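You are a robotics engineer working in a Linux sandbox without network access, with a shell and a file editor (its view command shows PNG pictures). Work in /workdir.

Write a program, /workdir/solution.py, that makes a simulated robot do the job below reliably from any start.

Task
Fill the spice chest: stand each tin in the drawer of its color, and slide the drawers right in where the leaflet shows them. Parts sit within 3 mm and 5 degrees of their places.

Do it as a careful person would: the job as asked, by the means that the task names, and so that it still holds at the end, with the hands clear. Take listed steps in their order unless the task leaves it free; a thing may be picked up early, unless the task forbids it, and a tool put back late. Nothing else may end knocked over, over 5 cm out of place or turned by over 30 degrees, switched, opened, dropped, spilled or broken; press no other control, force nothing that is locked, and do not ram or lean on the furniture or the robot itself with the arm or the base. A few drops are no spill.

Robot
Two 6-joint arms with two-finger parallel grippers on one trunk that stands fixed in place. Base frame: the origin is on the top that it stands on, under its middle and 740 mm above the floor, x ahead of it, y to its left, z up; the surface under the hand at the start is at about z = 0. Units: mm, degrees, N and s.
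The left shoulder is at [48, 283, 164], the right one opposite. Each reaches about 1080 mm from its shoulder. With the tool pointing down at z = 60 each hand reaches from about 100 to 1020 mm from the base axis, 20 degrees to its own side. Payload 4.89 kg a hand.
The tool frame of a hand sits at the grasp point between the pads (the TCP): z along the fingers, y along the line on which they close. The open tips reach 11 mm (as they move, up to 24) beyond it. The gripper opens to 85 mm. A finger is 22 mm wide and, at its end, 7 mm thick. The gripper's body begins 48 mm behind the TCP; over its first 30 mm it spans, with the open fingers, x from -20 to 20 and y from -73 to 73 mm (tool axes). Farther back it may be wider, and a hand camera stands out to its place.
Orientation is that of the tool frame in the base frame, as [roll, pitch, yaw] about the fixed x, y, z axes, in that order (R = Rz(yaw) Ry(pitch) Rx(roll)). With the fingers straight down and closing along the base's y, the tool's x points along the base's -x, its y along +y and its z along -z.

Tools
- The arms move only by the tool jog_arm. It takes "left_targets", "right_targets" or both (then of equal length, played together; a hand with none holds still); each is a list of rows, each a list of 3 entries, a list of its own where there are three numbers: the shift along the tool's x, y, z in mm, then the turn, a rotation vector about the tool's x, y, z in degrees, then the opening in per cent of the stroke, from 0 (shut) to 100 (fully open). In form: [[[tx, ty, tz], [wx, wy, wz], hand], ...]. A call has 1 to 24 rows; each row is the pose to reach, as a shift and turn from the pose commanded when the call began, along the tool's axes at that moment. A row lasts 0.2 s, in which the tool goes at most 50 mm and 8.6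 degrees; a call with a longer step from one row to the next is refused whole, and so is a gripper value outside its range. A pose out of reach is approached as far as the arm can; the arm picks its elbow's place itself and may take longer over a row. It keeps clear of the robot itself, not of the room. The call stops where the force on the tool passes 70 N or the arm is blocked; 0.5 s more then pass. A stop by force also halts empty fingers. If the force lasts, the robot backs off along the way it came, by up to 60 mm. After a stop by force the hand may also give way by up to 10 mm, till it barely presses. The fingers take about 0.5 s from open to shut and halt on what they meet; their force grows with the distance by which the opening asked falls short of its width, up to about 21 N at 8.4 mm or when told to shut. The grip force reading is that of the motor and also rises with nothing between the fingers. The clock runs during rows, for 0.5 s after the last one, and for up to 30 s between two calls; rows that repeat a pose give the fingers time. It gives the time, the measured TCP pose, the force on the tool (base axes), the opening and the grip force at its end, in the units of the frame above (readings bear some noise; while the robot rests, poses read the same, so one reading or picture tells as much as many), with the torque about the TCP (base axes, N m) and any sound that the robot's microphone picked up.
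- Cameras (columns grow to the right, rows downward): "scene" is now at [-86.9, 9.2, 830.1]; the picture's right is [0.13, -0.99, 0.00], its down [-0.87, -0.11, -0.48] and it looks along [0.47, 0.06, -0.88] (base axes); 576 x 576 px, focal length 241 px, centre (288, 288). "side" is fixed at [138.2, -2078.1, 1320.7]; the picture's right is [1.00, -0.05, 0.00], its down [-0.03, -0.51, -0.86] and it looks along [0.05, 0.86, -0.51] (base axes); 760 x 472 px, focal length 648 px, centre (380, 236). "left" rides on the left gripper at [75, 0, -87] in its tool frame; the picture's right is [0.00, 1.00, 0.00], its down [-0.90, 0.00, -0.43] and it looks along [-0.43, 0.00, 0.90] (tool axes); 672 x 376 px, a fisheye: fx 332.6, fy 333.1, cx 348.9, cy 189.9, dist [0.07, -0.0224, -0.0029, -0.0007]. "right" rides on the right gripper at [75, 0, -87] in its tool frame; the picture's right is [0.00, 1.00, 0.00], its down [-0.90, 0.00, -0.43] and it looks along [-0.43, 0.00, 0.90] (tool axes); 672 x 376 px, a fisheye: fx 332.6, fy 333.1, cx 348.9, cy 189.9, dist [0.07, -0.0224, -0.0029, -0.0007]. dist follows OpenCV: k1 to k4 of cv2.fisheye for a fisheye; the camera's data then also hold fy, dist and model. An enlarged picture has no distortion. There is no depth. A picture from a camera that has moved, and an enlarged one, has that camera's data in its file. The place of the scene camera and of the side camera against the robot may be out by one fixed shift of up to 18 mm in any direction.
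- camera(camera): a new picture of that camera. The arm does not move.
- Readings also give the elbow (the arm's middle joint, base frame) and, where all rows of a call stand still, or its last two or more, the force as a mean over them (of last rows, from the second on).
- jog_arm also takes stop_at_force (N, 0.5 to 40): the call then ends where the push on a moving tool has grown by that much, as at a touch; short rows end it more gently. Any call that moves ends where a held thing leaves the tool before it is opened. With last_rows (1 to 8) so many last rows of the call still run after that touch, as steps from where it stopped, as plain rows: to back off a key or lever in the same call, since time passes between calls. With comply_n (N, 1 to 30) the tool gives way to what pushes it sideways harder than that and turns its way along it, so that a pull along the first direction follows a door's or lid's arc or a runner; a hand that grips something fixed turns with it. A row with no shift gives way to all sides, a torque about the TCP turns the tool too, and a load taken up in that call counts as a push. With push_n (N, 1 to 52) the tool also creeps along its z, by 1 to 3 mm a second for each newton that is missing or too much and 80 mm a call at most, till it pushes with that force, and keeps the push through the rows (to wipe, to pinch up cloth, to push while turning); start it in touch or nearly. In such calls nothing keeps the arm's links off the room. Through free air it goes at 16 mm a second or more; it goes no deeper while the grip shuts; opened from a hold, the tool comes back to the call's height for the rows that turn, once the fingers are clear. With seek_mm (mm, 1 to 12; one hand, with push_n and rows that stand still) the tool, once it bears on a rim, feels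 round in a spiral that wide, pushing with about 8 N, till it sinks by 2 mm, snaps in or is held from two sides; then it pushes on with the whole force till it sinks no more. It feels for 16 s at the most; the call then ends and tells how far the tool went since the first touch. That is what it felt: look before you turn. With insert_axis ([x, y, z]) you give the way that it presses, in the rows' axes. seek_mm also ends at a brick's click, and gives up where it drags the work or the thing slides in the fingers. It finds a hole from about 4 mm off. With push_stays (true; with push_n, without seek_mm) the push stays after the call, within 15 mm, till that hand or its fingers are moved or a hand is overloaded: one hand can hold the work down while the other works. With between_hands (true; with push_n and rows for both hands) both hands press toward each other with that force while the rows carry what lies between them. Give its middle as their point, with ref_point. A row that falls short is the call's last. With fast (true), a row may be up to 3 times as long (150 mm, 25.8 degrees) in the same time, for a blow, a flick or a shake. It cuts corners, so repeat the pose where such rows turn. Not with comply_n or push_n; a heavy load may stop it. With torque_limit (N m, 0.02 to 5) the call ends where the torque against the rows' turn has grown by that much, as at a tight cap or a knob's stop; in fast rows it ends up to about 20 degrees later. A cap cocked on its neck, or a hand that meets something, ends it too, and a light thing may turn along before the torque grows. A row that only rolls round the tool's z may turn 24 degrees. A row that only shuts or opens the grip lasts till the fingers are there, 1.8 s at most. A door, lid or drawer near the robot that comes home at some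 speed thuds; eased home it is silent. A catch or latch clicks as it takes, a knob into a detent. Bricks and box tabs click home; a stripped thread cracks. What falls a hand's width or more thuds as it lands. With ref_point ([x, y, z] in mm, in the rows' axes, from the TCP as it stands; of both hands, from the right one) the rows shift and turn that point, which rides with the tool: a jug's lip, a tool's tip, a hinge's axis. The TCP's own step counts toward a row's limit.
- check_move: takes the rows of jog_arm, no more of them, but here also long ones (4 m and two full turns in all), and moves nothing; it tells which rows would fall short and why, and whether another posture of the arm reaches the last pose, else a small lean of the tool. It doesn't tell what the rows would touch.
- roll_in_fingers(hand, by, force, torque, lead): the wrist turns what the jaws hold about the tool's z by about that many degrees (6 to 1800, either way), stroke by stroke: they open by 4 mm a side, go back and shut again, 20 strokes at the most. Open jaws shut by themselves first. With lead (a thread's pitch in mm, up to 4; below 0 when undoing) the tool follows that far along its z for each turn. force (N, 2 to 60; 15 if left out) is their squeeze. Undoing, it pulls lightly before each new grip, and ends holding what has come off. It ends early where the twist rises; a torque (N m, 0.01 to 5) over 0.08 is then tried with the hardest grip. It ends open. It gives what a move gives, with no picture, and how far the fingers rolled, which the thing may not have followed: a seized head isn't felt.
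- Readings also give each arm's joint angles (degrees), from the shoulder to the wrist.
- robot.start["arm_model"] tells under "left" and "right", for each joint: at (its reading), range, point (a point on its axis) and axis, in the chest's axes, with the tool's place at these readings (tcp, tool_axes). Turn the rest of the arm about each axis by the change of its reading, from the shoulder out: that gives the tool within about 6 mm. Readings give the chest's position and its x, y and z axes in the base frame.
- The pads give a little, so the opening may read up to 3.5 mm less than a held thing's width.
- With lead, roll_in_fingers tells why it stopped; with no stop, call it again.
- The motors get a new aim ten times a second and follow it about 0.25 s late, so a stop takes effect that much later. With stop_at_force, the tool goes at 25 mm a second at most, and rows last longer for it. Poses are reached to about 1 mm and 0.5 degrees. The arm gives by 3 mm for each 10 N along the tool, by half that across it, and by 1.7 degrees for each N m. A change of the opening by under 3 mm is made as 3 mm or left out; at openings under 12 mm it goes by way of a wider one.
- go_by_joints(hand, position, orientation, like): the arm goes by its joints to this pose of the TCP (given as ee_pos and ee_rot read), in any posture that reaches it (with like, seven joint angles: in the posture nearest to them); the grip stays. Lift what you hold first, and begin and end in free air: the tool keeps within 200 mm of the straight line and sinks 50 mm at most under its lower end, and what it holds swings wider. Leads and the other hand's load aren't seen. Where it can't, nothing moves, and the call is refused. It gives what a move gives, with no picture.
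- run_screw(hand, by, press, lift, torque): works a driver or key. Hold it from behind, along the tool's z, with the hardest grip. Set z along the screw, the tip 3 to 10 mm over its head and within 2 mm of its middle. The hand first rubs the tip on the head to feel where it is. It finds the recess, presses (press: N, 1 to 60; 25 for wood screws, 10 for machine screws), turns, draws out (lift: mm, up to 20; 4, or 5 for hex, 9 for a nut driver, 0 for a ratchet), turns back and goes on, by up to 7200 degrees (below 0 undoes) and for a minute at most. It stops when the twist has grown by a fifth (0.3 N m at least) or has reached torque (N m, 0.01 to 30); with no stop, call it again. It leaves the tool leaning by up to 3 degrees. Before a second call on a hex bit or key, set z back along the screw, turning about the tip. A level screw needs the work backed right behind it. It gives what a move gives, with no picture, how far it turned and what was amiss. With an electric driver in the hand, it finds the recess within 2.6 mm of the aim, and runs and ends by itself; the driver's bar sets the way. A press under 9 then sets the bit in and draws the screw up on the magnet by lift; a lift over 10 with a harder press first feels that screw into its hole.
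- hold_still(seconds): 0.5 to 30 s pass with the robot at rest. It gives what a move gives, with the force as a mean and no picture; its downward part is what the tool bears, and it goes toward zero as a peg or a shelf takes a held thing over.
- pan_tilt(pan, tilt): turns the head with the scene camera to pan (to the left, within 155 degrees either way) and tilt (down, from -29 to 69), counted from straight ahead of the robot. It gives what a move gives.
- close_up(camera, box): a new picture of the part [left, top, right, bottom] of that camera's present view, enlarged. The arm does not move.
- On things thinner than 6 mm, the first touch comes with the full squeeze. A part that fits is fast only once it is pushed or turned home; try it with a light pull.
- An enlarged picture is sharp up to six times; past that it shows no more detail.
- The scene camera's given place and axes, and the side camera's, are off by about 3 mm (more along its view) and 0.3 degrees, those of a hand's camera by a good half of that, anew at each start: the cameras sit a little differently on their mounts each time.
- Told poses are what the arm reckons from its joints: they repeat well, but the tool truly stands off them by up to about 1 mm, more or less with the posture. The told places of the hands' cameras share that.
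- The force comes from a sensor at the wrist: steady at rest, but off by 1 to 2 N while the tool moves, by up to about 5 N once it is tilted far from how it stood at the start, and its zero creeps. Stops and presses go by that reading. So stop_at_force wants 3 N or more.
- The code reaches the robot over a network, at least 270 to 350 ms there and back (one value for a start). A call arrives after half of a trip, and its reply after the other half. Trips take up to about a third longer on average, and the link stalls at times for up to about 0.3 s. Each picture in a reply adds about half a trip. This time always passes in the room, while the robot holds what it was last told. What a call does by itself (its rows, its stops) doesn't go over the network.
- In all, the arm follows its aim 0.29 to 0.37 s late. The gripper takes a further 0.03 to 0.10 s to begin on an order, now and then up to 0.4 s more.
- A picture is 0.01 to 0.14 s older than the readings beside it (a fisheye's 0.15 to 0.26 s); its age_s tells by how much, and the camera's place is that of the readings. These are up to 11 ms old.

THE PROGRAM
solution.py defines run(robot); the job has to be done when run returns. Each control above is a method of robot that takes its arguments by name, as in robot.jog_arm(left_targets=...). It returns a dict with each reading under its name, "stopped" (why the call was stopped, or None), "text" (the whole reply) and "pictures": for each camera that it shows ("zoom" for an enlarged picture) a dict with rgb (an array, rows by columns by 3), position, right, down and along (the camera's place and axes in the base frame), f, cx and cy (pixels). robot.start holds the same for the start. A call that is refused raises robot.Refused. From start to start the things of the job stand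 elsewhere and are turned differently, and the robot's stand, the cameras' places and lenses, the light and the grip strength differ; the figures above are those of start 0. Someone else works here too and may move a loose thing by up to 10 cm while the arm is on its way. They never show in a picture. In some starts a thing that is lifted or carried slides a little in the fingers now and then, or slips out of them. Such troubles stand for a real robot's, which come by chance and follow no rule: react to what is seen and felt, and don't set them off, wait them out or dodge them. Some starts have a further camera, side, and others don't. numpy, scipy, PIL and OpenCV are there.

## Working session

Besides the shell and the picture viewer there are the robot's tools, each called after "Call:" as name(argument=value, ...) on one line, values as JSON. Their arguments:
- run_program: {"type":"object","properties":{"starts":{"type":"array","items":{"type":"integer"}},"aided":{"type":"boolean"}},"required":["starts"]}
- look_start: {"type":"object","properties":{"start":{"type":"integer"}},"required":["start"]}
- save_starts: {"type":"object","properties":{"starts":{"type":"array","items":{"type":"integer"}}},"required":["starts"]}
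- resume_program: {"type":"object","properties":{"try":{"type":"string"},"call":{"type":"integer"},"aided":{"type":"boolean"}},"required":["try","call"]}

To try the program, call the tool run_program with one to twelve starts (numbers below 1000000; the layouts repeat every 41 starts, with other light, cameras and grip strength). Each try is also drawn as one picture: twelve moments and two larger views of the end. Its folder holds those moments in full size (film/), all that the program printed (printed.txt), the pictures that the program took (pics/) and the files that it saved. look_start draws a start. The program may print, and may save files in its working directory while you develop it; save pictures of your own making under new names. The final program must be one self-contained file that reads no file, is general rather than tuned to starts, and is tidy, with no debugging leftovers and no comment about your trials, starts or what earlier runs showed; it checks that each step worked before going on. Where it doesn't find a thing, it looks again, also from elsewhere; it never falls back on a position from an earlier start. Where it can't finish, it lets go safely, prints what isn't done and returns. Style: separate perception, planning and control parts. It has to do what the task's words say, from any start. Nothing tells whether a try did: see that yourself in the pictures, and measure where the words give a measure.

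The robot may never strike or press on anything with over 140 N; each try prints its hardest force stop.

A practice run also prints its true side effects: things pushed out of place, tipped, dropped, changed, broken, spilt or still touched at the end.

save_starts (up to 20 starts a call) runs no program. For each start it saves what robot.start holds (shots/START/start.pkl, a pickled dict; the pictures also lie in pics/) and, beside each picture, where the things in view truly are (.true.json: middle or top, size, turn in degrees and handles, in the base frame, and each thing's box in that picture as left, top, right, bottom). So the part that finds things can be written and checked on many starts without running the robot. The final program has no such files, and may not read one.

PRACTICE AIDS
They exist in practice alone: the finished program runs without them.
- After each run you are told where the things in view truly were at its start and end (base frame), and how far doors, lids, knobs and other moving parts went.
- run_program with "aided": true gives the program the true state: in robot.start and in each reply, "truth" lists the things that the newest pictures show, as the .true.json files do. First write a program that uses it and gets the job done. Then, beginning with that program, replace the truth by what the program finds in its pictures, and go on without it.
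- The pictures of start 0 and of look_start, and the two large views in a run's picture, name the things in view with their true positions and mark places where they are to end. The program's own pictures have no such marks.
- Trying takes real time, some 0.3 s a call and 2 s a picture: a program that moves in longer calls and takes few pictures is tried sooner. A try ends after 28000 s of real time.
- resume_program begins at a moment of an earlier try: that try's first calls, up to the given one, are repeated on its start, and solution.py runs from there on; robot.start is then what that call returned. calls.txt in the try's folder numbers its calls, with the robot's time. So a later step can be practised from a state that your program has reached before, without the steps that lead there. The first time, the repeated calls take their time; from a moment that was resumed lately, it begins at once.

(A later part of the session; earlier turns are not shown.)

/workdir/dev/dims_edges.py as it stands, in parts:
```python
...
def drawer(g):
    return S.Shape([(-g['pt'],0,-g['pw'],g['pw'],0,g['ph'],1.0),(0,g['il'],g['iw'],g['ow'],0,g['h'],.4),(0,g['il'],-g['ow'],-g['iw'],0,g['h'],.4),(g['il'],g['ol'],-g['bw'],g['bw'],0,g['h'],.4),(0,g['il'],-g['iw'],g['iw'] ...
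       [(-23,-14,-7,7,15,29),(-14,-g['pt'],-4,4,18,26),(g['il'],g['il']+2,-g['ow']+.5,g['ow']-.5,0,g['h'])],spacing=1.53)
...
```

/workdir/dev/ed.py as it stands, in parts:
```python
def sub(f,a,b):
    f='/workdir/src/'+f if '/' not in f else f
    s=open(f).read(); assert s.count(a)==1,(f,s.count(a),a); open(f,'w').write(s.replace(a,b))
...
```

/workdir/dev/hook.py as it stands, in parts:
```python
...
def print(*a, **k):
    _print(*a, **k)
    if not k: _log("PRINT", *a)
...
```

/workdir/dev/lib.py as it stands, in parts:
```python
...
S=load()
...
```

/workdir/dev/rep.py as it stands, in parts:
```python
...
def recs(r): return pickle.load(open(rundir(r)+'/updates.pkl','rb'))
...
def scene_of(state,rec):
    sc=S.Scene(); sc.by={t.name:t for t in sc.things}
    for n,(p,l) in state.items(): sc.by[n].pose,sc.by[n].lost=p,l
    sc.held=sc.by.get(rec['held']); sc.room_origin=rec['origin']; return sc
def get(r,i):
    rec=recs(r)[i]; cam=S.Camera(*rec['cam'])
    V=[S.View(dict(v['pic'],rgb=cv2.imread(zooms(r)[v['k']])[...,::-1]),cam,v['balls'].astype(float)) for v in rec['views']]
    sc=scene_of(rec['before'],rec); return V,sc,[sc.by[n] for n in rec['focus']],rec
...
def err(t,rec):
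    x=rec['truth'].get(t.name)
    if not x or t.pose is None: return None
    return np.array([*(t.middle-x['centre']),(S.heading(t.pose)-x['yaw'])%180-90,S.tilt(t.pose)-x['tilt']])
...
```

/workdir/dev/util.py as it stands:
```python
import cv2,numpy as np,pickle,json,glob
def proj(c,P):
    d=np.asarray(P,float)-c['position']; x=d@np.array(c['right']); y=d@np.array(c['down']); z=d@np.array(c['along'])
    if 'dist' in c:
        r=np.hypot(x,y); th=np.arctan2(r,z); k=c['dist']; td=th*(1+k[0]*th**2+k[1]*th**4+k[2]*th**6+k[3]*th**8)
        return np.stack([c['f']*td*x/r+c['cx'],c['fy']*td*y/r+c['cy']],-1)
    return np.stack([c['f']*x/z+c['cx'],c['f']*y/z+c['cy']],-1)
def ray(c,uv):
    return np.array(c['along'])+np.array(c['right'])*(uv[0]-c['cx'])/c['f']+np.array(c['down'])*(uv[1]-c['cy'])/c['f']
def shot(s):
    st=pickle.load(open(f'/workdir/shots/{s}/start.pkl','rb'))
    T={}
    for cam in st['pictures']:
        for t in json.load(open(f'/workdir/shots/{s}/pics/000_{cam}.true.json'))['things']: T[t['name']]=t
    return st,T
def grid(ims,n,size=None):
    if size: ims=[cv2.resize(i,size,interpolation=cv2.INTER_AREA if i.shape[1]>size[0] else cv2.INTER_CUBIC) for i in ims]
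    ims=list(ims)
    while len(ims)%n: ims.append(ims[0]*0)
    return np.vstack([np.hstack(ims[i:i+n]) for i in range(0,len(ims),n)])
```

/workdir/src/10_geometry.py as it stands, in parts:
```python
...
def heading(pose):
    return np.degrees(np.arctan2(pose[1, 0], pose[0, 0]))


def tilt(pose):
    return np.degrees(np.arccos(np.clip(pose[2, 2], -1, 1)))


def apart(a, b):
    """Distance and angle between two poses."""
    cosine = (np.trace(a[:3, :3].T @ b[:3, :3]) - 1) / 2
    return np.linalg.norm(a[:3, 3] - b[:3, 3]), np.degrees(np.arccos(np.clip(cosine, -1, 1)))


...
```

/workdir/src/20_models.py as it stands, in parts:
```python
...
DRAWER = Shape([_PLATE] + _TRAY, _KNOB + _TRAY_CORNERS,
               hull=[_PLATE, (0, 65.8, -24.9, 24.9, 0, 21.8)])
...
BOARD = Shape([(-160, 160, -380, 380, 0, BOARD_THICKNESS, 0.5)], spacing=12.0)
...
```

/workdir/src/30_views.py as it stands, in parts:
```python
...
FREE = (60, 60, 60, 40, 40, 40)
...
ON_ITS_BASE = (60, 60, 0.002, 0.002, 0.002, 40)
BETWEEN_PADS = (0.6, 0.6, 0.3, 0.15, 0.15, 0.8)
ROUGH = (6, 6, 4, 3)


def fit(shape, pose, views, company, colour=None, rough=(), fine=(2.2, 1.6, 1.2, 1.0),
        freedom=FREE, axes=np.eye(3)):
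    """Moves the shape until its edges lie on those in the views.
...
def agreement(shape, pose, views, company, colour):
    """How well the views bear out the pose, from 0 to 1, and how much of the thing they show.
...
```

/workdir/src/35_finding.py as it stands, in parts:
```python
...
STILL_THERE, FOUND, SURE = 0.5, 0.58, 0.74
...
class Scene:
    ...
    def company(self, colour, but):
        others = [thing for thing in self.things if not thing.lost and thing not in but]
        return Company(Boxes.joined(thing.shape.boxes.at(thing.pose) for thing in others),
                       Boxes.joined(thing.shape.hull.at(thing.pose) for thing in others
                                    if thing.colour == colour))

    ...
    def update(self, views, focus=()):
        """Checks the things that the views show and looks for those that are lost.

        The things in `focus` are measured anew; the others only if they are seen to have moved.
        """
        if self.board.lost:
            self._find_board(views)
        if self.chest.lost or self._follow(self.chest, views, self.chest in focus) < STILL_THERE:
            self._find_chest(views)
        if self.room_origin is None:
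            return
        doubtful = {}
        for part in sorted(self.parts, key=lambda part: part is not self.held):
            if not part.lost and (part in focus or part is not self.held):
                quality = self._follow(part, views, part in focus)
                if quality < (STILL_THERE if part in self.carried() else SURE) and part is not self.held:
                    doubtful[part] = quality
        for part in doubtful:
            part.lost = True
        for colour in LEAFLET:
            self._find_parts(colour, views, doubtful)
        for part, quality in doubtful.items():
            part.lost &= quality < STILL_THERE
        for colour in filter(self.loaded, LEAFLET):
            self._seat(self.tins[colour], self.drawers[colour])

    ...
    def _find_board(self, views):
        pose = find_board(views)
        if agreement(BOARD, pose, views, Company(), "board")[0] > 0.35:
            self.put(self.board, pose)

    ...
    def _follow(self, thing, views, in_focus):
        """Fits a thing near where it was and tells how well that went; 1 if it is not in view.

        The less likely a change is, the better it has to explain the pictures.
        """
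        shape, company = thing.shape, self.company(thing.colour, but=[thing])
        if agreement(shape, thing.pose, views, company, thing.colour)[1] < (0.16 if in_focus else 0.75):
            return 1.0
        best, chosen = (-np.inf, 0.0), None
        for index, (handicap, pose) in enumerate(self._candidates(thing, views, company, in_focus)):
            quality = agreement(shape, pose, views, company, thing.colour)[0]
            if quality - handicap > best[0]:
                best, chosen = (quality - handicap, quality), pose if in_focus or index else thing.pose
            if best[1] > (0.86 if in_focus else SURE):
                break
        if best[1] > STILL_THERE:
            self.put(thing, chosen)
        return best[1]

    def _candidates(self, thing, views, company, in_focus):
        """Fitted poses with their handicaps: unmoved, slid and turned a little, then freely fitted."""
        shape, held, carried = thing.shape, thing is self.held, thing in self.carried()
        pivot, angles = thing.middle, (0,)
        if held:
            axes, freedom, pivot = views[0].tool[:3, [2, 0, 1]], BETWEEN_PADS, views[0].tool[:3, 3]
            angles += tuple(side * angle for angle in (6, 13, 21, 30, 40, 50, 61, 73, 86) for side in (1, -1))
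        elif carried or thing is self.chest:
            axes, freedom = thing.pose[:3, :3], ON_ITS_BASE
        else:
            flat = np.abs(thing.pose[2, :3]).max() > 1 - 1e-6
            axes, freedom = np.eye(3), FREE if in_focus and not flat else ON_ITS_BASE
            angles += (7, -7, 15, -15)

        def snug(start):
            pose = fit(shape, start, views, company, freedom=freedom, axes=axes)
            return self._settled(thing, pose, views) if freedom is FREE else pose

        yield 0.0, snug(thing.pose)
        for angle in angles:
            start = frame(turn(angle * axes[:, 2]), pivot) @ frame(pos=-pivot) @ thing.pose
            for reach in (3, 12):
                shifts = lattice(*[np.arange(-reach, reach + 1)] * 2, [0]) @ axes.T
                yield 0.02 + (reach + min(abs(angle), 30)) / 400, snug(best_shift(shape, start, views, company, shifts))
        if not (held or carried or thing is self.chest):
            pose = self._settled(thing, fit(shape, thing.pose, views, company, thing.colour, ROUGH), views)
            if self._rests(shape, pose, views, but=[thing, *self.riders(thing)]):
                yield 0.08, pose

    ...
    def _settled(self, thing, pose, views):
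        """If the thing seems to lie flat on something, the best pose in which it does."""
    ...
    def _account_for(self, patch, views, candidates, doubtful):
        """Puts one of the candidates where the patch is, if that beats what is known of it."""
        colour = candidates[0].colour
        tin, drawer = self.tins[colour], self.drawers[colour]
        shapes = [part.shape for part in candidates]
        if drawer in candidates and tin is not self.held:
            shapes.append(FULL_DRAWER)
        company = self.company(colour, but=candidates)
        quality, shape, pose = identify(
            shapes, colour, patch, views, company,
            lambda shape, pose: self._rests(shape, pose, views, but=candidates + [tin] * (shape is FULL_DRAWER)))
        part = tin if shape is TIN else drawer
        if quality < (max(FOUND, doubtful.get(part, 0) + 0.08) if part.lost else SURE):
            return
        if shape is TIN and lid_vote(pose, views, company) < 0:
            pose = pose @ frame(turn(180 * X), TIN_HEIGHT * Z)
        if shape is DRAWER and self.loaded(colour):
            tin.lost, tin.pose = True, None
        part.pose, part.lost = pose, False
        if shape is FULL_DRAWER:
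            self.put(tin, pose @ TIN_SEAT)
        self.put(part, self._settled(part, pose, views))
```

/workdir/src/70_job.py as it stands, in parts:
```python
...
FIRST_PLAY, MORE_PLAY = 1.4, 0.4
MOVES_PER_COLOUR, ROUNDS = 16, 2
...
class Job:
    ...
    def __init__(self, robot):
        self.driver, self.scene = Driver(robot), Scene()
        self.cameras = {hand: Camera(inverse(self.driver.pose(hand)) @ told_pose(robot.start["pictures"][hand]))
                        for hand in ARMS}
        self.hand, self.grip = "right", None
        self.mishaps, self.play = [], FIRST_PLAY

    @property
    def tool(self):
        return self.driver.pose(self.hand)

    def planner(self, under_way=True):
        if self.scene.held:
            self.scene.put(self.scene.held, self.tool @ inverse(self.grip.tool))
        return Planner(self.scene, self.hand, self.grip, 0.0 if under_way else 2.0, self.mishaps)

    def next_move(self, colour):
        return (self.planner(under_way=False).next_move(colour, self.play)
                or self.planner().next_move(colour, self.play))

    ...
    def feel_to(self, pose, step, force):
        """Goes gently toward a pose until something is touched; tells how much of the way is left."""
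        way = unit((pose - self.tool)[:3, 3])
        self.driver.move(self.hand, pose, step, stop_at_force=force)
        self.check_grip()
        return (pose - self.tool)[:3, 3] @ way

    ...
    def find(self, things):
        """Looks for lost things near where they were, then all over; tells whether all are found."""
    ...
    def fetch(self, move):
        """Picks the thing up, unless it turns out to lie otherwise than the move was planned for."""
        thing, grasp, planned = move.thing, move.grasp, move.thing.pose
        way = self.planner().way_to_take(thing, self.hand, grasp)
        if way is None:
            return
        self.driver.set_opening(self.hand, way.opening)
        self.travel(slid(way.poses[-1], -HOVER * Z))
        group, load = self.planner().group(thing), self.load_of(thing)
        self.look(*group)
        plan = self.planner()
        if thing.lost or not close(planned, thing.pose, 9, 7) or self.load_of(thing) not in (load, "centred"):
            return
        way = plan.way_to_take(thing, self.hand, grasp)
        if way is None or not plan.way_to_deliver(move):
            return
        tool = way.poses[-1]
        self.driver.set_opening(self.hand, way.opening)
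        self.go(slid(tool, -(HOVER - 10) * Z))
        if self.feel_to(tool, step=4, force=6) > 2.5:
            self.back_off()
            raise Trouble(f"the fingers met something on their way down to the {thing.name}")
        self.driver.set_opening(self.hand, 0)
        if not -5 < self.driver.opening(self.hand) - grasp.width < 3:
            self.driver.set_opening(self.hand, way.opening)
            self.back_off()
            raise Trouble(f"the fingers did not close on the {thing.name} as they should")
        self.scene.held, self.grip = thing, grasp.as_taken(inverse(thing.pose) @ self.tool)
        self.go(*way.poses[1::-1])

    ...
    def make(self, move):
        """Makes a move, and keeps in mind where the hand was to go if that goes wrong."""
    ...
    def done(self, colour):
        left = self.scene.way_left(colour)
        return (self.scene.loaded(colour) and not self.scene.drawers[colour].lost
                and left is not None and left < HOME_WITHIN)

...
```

View /tmp/o1.png

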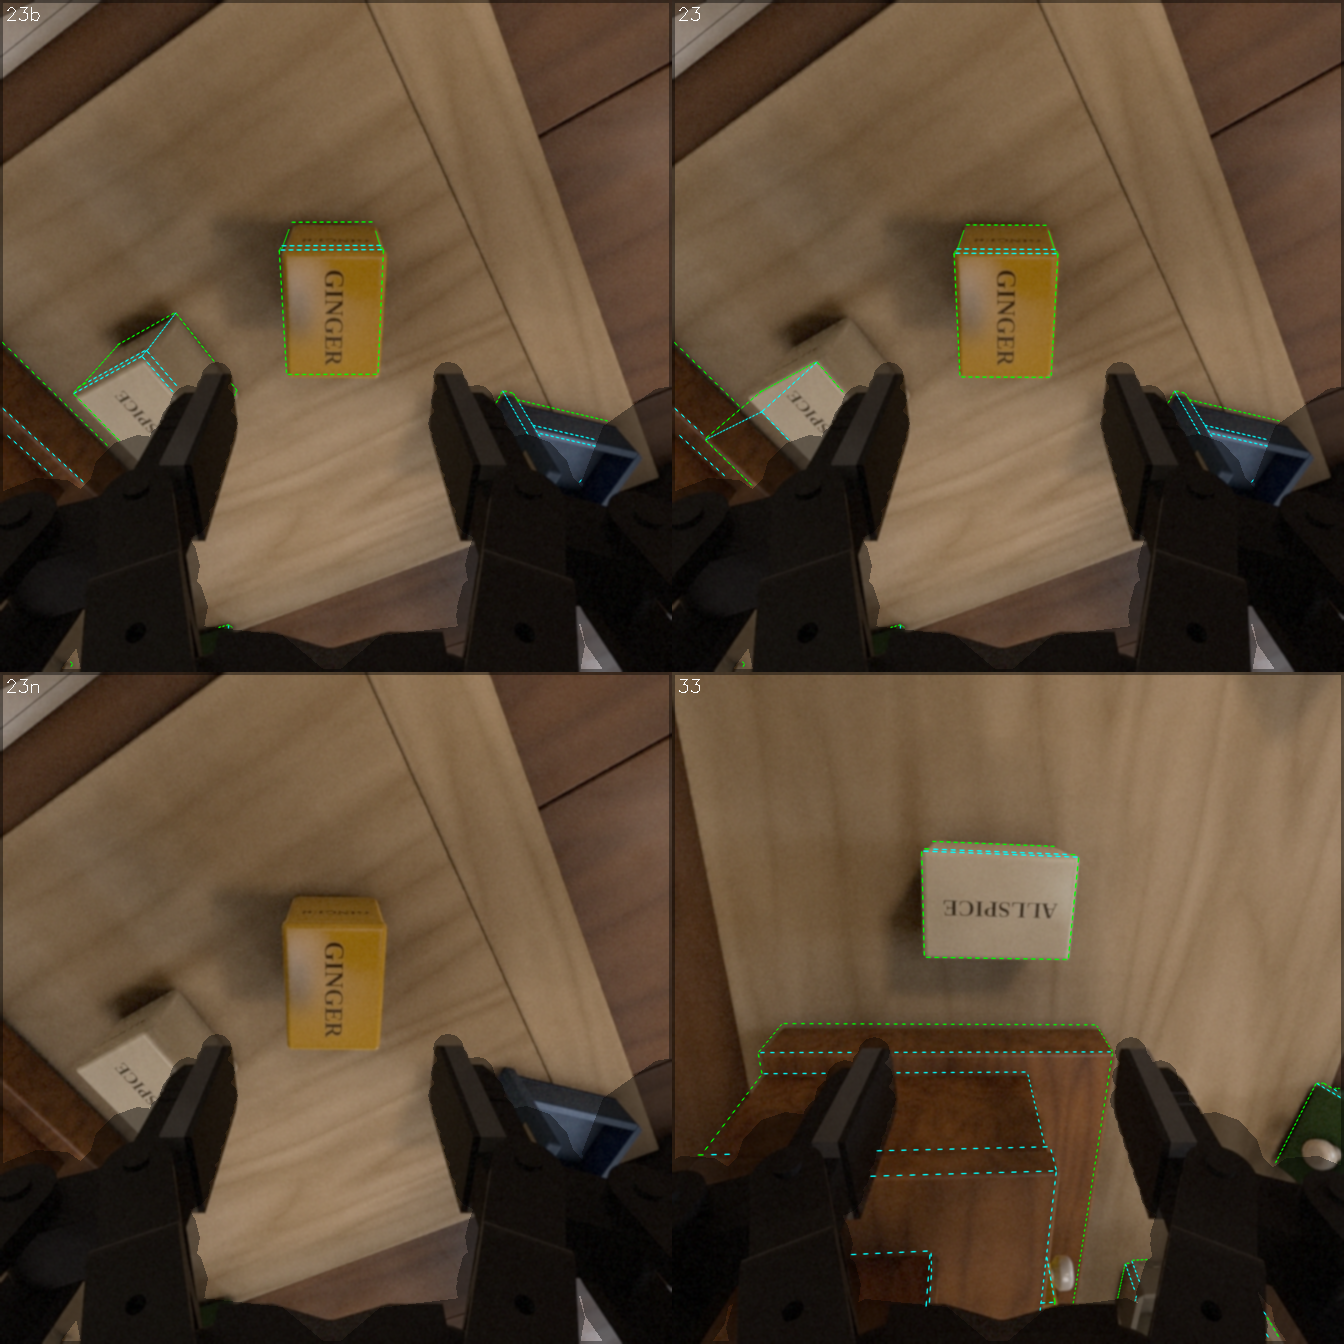

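View /tmp/o2.png

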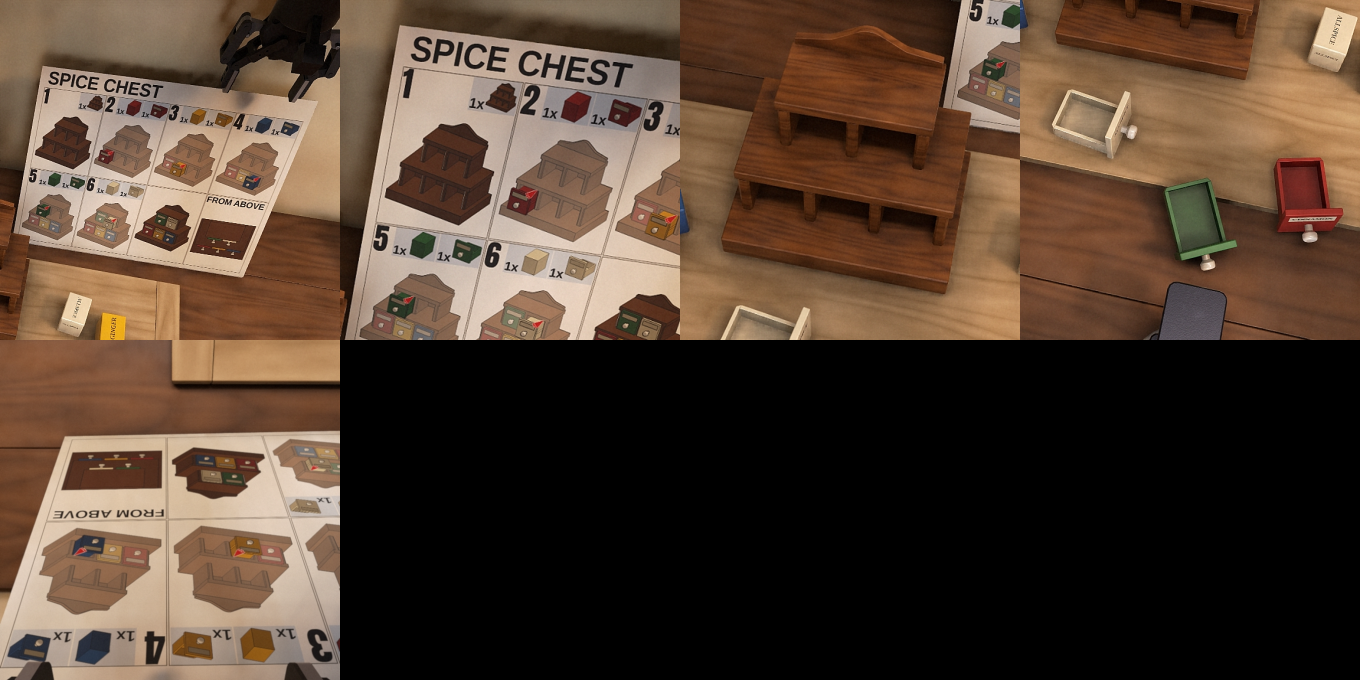

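```bash
cd /workdir && cat dev/lib.py | head -30; cat > /tmp/c.py <<'E'
import sys; sys.path.insert(0,'/workdir/dev')
from rep import *
for r,i in (('013_start18',31),('013_start18',59),('013_start35',11),('012_start0',37)):
    V,sc,f,rec=get(r,i); t=sc.held; print(r,i,t.name)
    comp=sc.company(t.colour,but=[t]); p0=t.pose
    axes=V[0].tool[:3,[2,0,1]]
    for k,(h,p) in enumerate(sc._candidates(t,V,comp,True)):
        if k>6: break
        q=S.agreement(t.shape,p,V,comp,t.colour)[0]; t.pose=p; e=err(t,rec); 
        p2=S.fit(t.shape,p,V,comp,freedom=(3,3,.3,.15,.15,4),axes=axes); q2=S.agreement(t.shape,p2,V,comp,t.colour)[0]; t.pose=p2; e2=err(t,rec); t.pose=p0
        print(f'  h{h:.3f} q{q:.3f}',np.round(e,1),f'| q{q2:.3f}',np.round(e2,1))
E
python3 /tmp/c.py
```

```text
import sys,types,glob
import os
sys.path.insert(0,'/workdir/dev')
from util import *
np.set_printoptions(precision=2,suppress=True,linewidth=160)
def load():
    m=types.ModuleType('S'); sys.modules['S']=m
    for f in sorted(glob.glob('/workdir/src/*.py')): exec(compile(open(f).read(),f,'exec'),m.__dict__)
    return m
S=load()
NONE=S.Boxes.spanning([])
def draw(im,view,shape,pose,screens=NONE,col=(0,255,0),k=1):
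    p,a,t,o=S.visible_edges(shape,pose,view,screens)
    for u,v,ol in zip(view.project(p-.8*t),view.project(p+.8*t),o):
        cv2.line(im,tuple((((u+.5)*k-.5)*16).astype(int)),tuple((((v+.5)*k-.5)*16).astype(int)),col if ol else (255,255,0),1,cv2.LINE_AA,4)
def canvas(view,k=1,g=.7):
    im=(255*(np.clip(view.light-10,0,255)[...,::-1]/255.)**g*(.6+.4*view.open[...,None])).astype(np.uint8)
    return cv2.resize(im,None,fx=k,fy=k,interpolation=cv2.INTER_CUBIC) if k!=1 else np.ascontiguousarray(im)
def handballs(T,op):
    h=S.hand_balls(min(op,85)).copy(); h[:,:3]=S.apply(T,h[:,:3]); return h
COL={'cinnamon':'red','ginger':'yellow','cloves':'blue','nutmeg':'green','allspice':'cream'}
SURV=(0,3,7,12,18,20,30,31,34,35,37,40)
def truth_things(T):
    "-> {(kind,colour):(shape,pose,tilt)}; tilted ones only roughly"
    o={}
    for n,t in T.items():
        w=n.split()
        if w[-1]=='tin' and w[0] in COL: k,sh=('tin',COL[w[0]]),S.TIN
        elif w[-1]=='drawer': k,sh=('drawer',w[0]),S.DRAWER
        elif n=='spice chest': k,sh=('chest','wood'),S.CHEST
013_start18 31 yellow tin
  h0.000 q0.658 [ 0.  -0.2 -1.3  0.5 -0.7] | q0.836 [ 0.7 -0.6 -2.9  0.5  0.1]
  h0.028 q0.696 [ 0.2 -0.3 -1.9  0.5 -0.9] | q0.813 [ 0.8 -0.7 -3.1  0.5  0.7]
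  h0.050 q0.696 [ 0.2 -0.3 -1.9  0.5 -0.9] | q0.813 [ 0.8 -0.7 -3.1  0.5  0.7]
  h0.042 q0.940 [ 1.  -0.8 -0.9  0.5  4.8] | q0.938 [ 0.9 -0.7 -0.8  0.5  4.4]
  h0.065 q0.940 [ 1.  -0.8 -0.9  0.5  4.8] | q0.938 [ 0.9 -0.7 -0.8  0.5  4.4]
  h0.042 q0.629 [-1.6  0.7 -0.8  0.5  4.8] | q0.670 [-2.   0.9  0.8  0.5  5.1]
  h0.065 q0.629 [-1.6  0.7 -0.8  0.5  4.8] | q0.670 [-2.   0.9  0.8  0.5  5.1]
013_start18 59 green drawer
  h0.000 q0.414 [-0.5  1.3  9.1  0.2 -3.9] | q0.419 [-0.4  0.5  9.1  0.3 -3.9]
  h0.028 q0.812 [-0.7 -0.1  4.4  0.3 -3.6] | q0.815 [-0.7  0.3  3.6  0.3 -3.9]
  h0.050 q0.808 [-0.7  0.6  3.3  0.3 -3.9] | q0.812 [-0.7  0.4  3.6  0.3 -3.9]
  h0.042 q0.707 [-0.7  0.5  8.5  0.2  2.3] | q0.713 [-0.7  0.2  8.8  0.2  2.4]
  h0.065 q0.707 [-0.7  0.5  8.5  0.2  2.3] | q0.713 [-0.7  0.2  8.8  0.2  2.4]
  h0.042 q0.453 [-0.4 -0.7 12.5  0.3  2. ] | q0.452 [-0.4 -0.9 13.1  0.3  2. ]
  h0.065 q0.830 [-0.7 -0.5 -1.2  0.3  2.6] | q0.831 [-0.7 -0.4 -1.3  0.3  2.6]
013_start35 11 red drawer
  h0.000 q0.598 [ 0.4  0.5  6.3 -0.2 -2.2] | q0.946 [ 1.   0.6  0.7 -0.2 -0.1]
  h0.028 q0.771 [-0.1  0.4  3.5 -0.2 -2.4] | q0.946 [ 1.   0.6  0.6 -0.2  0. ]
  h0.050 q0.863 [ 1.5  0.7 -3.8 -0.2 -2.6] | q0.865 [ 1.2  0.7 -3.  -0.2 -2.6]
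  h0.042 q0.812 [ 0.7  0.6  3.9 -0.1  3.2] | q0.825 [ 0.9  0.5  3.4 -0.1  3.4]
  h0.065 q0.812 [ 0.7  0.6  3.9 -0.1  3.2] | q0.825 [ 0.9  0.5  3.4 -0.1  3.4]
  h0.042 q0.582 [-2.8  0.6  4.6 -0.2  2.1] | q0.686 [-1.4  0.5  1.3 -0.2  0.8]
  h0.065 q0.566 [-2.   0.6 -0.4 -0.2  3.5] | q0.567 [-2.7  0.6  0.5 -0.2  4.8]
012_start0 37 green drawer
  h0.000 q0.424 [0.  0.5 7.8 0.1 0. ] | q0.488 [ 0.1 -0.   6.1  0.1 -0.4]
  h0.028 q0.584 [0.  0.5 5.1 0.1 0.2] | q0.844 [-0.2 -0.1  2.8  0.1  1.4]
  h0.050 q0.917 [-0.2  0.2  0.1  0.1  0.5] | q0.923 [-0.1  0.1 -0.1  0.   0.6]
  h0.042 q0.783 [-0.2  0.1  5.2  0.1  3.9] | q0.800 [-0.2 -0.1  4.8  0.1  3.6]
  h0.065 q0.799 [-0.2 -0.3  4.7  0.1  3.8] | q0.801 [-0.2 -0.1  4.7  0.1  3.6]
  h0.042 q0.452 [-0.   0.2 12.6  0.1  5.1] | q0.457 [-0.1  1.  14.1  0.1  4.3]
  h0.065 q0.796 [-0.2  0.6 -3.2  0.1  4.9] | q0.796 [-0.3  0.8 -2.9  0.1  4.8]
```

```bash
cd /workdir && cat > dev/theld.py <<'E'
"replays the held-thing tracking on all recorded looks"
import sys; sys.path.insert(0,'/workdir/dev')
from rep import *
rows=[]; t0=time.time()
for r in sorted(sum([glob.glob(f'/workdir/runs/{a}*') for a in sys.argv[1:]],[])):
    if not os.path.exists(r+'/updates.pkl'): continue
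    for i,rec in enumerate(recs(r)):
        if not rec['held'] or len(rec['views'])>1 or rec['held'] not in rec['truth']: continue
        V,sc,f,rec=get(r,i); t=sc.held; b=t.pose
        q=sc._follow(t,V,True); e=err(t,rec); d=S.apart(b,t.pose)
        if S.tilt(t.pose)>60: e[3]=0
        rows.append([t.shape is S.TIN,q,*e])
        if np.linalg.norm(e[:3])>2.4 or abs(e[4])>2: print(r.split('/')[-1],i,t.name,f'q{q:.2f} d {d[0]:.1f} {d[1]:.1f}',np.round(e,1))
rows=np.array(rows)
for k in (0,1):
    x=rows[rows[:,0]==k]; print('tin' if k else 'drawer',len(x),'q',np.percentile(x[:,1],[0,10,50]),'rms',np.sqrt((x[:,2:]**2).mean(0)))
print(time.time()-t0)
E
python3 dev/theld.py 012 013
```

```text
013_start18 31 yellow tin q0.94 d 3.7 5.8 [ 1.  -0.8 -0.9  0.5  4.8]
013_start18 32 yellow tin q0.92 d 10.1 13.0 [ 5.7 -3.8 -4.3 -0.2  6.7]
013_start18 59 green drawer q0.81 d 5.3 0.5 [-0.7 -0.1  4.4  0.3 -3.6]
013_start25 54 green tin q0.89 d 2.6 1.0 [ 1.8  0.3 -2.2  0.7  1.1]
013_start25 55 green tin q0.88 d 0.2 0.2 [ 1.5  0.8 -2.1 -0.2 -0.9]
013_start31 35 blue tin q0.88 d 0.8 0.1 [-2.  -1.4  0.1  0.3  0.2]
013_start35 11 red drawer q0.86 d 10.8 0.0 [ 1.5  0.7 -3.8 -0.2 -2.6]
013_start35 12 red drawer q0.86 d 0.2 0.1 [ 1.5  0.8 -4.1  0.3 -2.8]
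013_start4 46 green tin q0.85 d 0.3 0.0 [-1.5  0.9 -1.7  0.2  0.2]
drawer 146 q [0.67 0.82 0.94] rms [0.61 0.48 0.76 0.25 0.68]
tin 109 q [0.59 0.71 0.87] rms [0.94 0.77 0.76 0.31 1.09]
61.73600697517395
```

```bash
cd /workdir && cat dev/ed.py && cp -r src /tmp/src_013 && python3 - <<'E'
import sys; sys.path.insert(0,'/workdir/dev')
from ed import *
sub('src/30_views.py','BETWEEN_PADS = (0.6, 0.6, 0.3, 0.15, 0.15, 0.8)\n','BETWEEN_PADS = (0.6, 0.6, 0.3, 0.15, 0.15, 0.8)\nSLIDING = (3, 3, 0.3, 0.15, 0.15, 3)\n')
sub('src/35_finding.py','''        def snug(start):
            pose = fit(shape, start, views, company, freedom=freedom, axes=axes)
            return self._settled(thing, pose, views) if freedom is FREE else pose

        yield 0.0, snug(thing.pose)
''','''        def snug(start):
            pose = fit(shape, start, views, company, freedom=freedom, axes=axes)
            return self._settled(thing, pose, views) if freedom is FREE else pose

        yield 0.0, snug(thing.pose)
        if held and shape is DRAWER:
            freedom = SLIDING
''')
sub('src/35_finding.py','for angle in (6, 13, 21, 30, 40, 50, 61, 73, 86) for','for angle in (4, 9, 15, 22, 30, 40, 50, 61, 73, 86) for')
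sub('src/35_finding.py','best[1] > (0.86 if in_focus else SURE)','best[1] > (0.88 if in_focus else SURE)')
E
python3 dev/theld.py 012 013
```

```text
def sub(f,a,b):
    f='/workdir/src/'+f if '/' not in f else f
    s=open(f).read(); assert s.count(a)==1,(f,s.count(a),a); open(f,'w').write(s.replace(a,b))
def between(f,a,b,new):
    f='/workdir/src/'+f if '/' not in f else f
    s=open(f).read(); assert s.count(a)==1,(f,s.count(a),a); i=s.index(a); j=s.index(b,i) if b else len(s); open(f,'w').write(s[:i]+new+s[j:])
013_start18 31 yellow tin q0.94 d 2.4 3.9 [ 0.4 -0.4 -0.3  0.5  2.9]
013_start18 32 yellow tin q0.91 d 7.2 8.8 [ 4.5 -3.  -4.  -0.2  2.5]
013_start25 54 green tin q0.89 d 2.6 1.0 [ 1.8  0.3 -2.2  0.7  1.1]
013_start25 55 green tin q0.88 d 0.2 0.2 [ 1.5  0.8 -2.1 -0.2 -0.9]
013_start31 35 blue tin q0.88 d 0.8 0.1 [-2.  -1.4  0.1  0.3  0.2]
013_start4 46 green tin q0.85 d 0.3 0.0 [-1.5  0.9 -1.7  0.2  0.2]
drawer 146 q [0.67 0.84 0.94] rms [0.59 0.48 0.47 0.25 0.5 ]
tin 109 q [0.59 0.71 0.87] rms [0.87 0.73 0.74 0.31 0.83]
80.49266076087952
```

```bash
cd /workdir && cat > dev/tboard.py <<'E'
import sys; sys.path.insert(0,'/workdir/dev')
from rep import *
for r in sorted(sum([glob.glob(f'/workdir/runs/{a}*') for a in sys.argv[1:]],[])):
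    R=recs(r); tr=[x['truth'].get('birch pastry board') for x in R if x['truth'].get('birch pastry board')][0]
    E=lambda p:np.array([*(p[:2,3]-tr['centre'][:2]),S.heading(p)-tr['yaw']-90])
    V,sc,f,rec=get(r,0); sc=scene_of(rec['after'],rec); p=sc.board.pose
    comp=sc.company('board',[sc.board])
    p1=S.fit(S.BOARD,p,V,comp,fine=(4,3,2,1.5),freedom=S.ON_ITS_BASE)
    print(r[-11:],E(p),'refit',E(p1))
    es=[];p=p1
    for i in range(1,len(R),2):
        V,sc,f,rec=get(r,i); comp=sc.company('board',[sc.board])
        p=S.fit(S.BOARD,p,V,comp,fine=(3,2,1.5),freedom=(1,1,.002,.002,.002,.1)); es.append(E(p))
    es=np.array(es); print('    mean',es.mean(0),'sd',es.std(0),'max',np.abs(es).max(0))
E
python3 dev/tboard.py 012 013
```

```text
/012_start0 [ 0.75 -0.04  0.05] refit [-0.32 -0.05  0.04]
    mean [ 0.16 -1.04  0.04] sd [0.43 0.52 0.02] max [0.91 1.59 0.06]
012_start19 [ 0.65 -1.22  0.06] refit [ 0.16 -1.22  0.08]
    mean [ 0.3  -0.17  0.07] sd [0.4  0.62 0.05] max [1.01 0.99 0.18]
/012_start7 [-0.11  0.92 -0.07] refit [-0.11  0.97 -0.07]
    mean [ 0.19 -0.07 -0.07] sd [0.38 0.41 0.02] max [0.77 1.02 0.1 ]
013_start12 [ 3.67 -0.51 -0.01] refit [ 3.37 -0.48 -0.01]
    mean [ 0.61 -0.89 -0.08] sd [0.75 0.31 0.03] max [3.32 1.18 0.14]
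013_start18 [1.27 3.17 0.05] refit [ 0.51  3.06 -0.02]
    mean [-0.06  0.49  0.07] sd [0.41 0.68 0.06] max [1.22 3.06 0.15]
013_start25 [ 1.5  -0.24 -0.13] refit [ 0.98 -0.24 -0.1 ]
    mean [-0.   -0.25 -0.01] sd [0.49 0.34 0.12] max [0.94 1.13 0.2 ]
013_start31 [0.23 0.48 0.03] refit [0.11 0.47 0.04]
    mean [-0.61  0.68  0.01] sd [0.68 0.54 0.04] max [1.43 1.5  0.07]
013_start35 [ 1.7   0.61 -0.02] refit [ 1.17  0.56 -0.  ]
    mean [ 0.33 -0.01  0.05] sd [0.4  0.5  0.03] max [1.03 0.99 0.1 ]
/013_start4 [ 1.2  -1.38  0.06] refit [ 0.45 -1.44  0.09]
    mean [ 0.23 -0.6   0.07] sd [0.49 0.81 0.04] max [1.1  1.98 0.14]
```

```bash
cd /workdir && python3 - <<'E'
import sys; sys.path.insert(0,'/workdir/dev')
from ed import *
sub('src/30_views.py','BETWEEN_PADS =','NUDGED = (1, 1, 0.002, 0.002, 0.002, 0.1)\nBETWEEN_PADS =')
sub('src/35_finding.py','''            self._find_board(views)
        if self.chest''','''            self._find_board(views)
        if not self.board.lost:
            self.board.pose = fit(BOARD, self.board.pose, views, self.company("board", but=[self.board]),
                                  fine=(4, 3, 2, 1.5), freedom=NUDGED)
        if self.chest''')
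sub('src/35_finding.py','''        if quality < (max(FOUND, doubtful.get(part, 0) + 0.08) if part.lost else SURE):
            return''','''        rival = doubtful.get(part, 0)
        if quality < max(FOUND if part.lost and rival < STILL_THERE else SURE, rival + 0.08):
            return''')
sub('src/70_job.py','if self.feel_to(tool, step=4, force=6) > 2.5:','if self.feel_to(tool, step=4, force=6) > 4:')
sub('src/70_job.py','''        self.mishaps, self.play = [], FIRST_PLAY
        for _ in range(MOVES_PER_COLOUR):
            if self.done(colour):
                return
            move = self.find([self.scene.drawers[colour], self.scene.tins[colour]]) and self.next_move(colour)
            if not move:
                print(f"No way was found to go on with the {colour} drawer.")
                return
            self.make(move)
''','''        self.mishaps, self.play = [], FIRST_PLAY
        pair = [self.scene.drawers[colour], self.scene.tins[colour]]
        for _ in range(MOVES_PER_COLOUR):
            if self.done(colour):
                return
            move = self.find(pair) and self.next_move(colour)
            if not move:
                print(f"No way was found to go on with the {colour} drawer.")
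                return
            self.make(move)
            if move.thing not in pair:
                self.find([move.thing])
''')
E
cat dev/trep.py | head -30; ./build.sh; python3 dev/sim.py 19
```

```text
"replay all updates of runs; report errors of focus things and any change of others"
from rep import *
from stat1 import true_scene
def line(t,rec,q):
    e=err(t,rec)
    if e is None: return f'{t.name}{" LOST" if t.lost else ""} q{q.get(t.name,-1):.2f} ?'
    return f'{t.name}{" LOST" if t.lost else ""} q{q.get(t.name,-1):.2f} {e.round(1).tolist()}'
def bad(t,rec,lim):
    e=err(t,rec); return t.lost or e is not None and (np.abs(e)>lim).any()
if __name__=='__main__':
  fix='fix' in sys.argv
  fo=S.Scene._follow; q={}
  def f2(s,t,*a):
    q[t.name]=fo(s,t,*a); return q[t.name]
  S.Scene._follow=f2
  for r in [a for a in sys.argv[1:] if a!='fix']:
    T=0;N=0
    for i,rec in enumerate(recs(r)):
        V,sc,f,rec=get(r,i); q.clear()
        if fix and i:
            if not rec['truth']: continue
            for t in true_scene(sc,rec): t.pose=S.shifted(t.pose,(*np.random.RandomState(i).randn(2)*(.5 if t is sc.held or t in sc.carried() else 1.5),0))
        was={t:bad(t,rec,(3,3,3,4,4)) for t in sc.things[1:]}
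        t0=time.process_time(); sc.update(V,f); T+=time.process_time()-t0; N+=1
        o=[line(t,rec,q) for t in sc.things[1:] if (t in f and (bad(t,rec,(2,2,2,2,3)) or q.get(t.name,1)<.66)) or (bad(t,rec,(4,4,4,5,5)) and not was[t])]
        if o: print(r,i,'held' if sc.held else '','; '.join(o))
    print(r,N,'updates',round(T),'s')
2236 solution.py
19 OK 6 s calls 229 pics 63 stage:gdR stage:cdR
```

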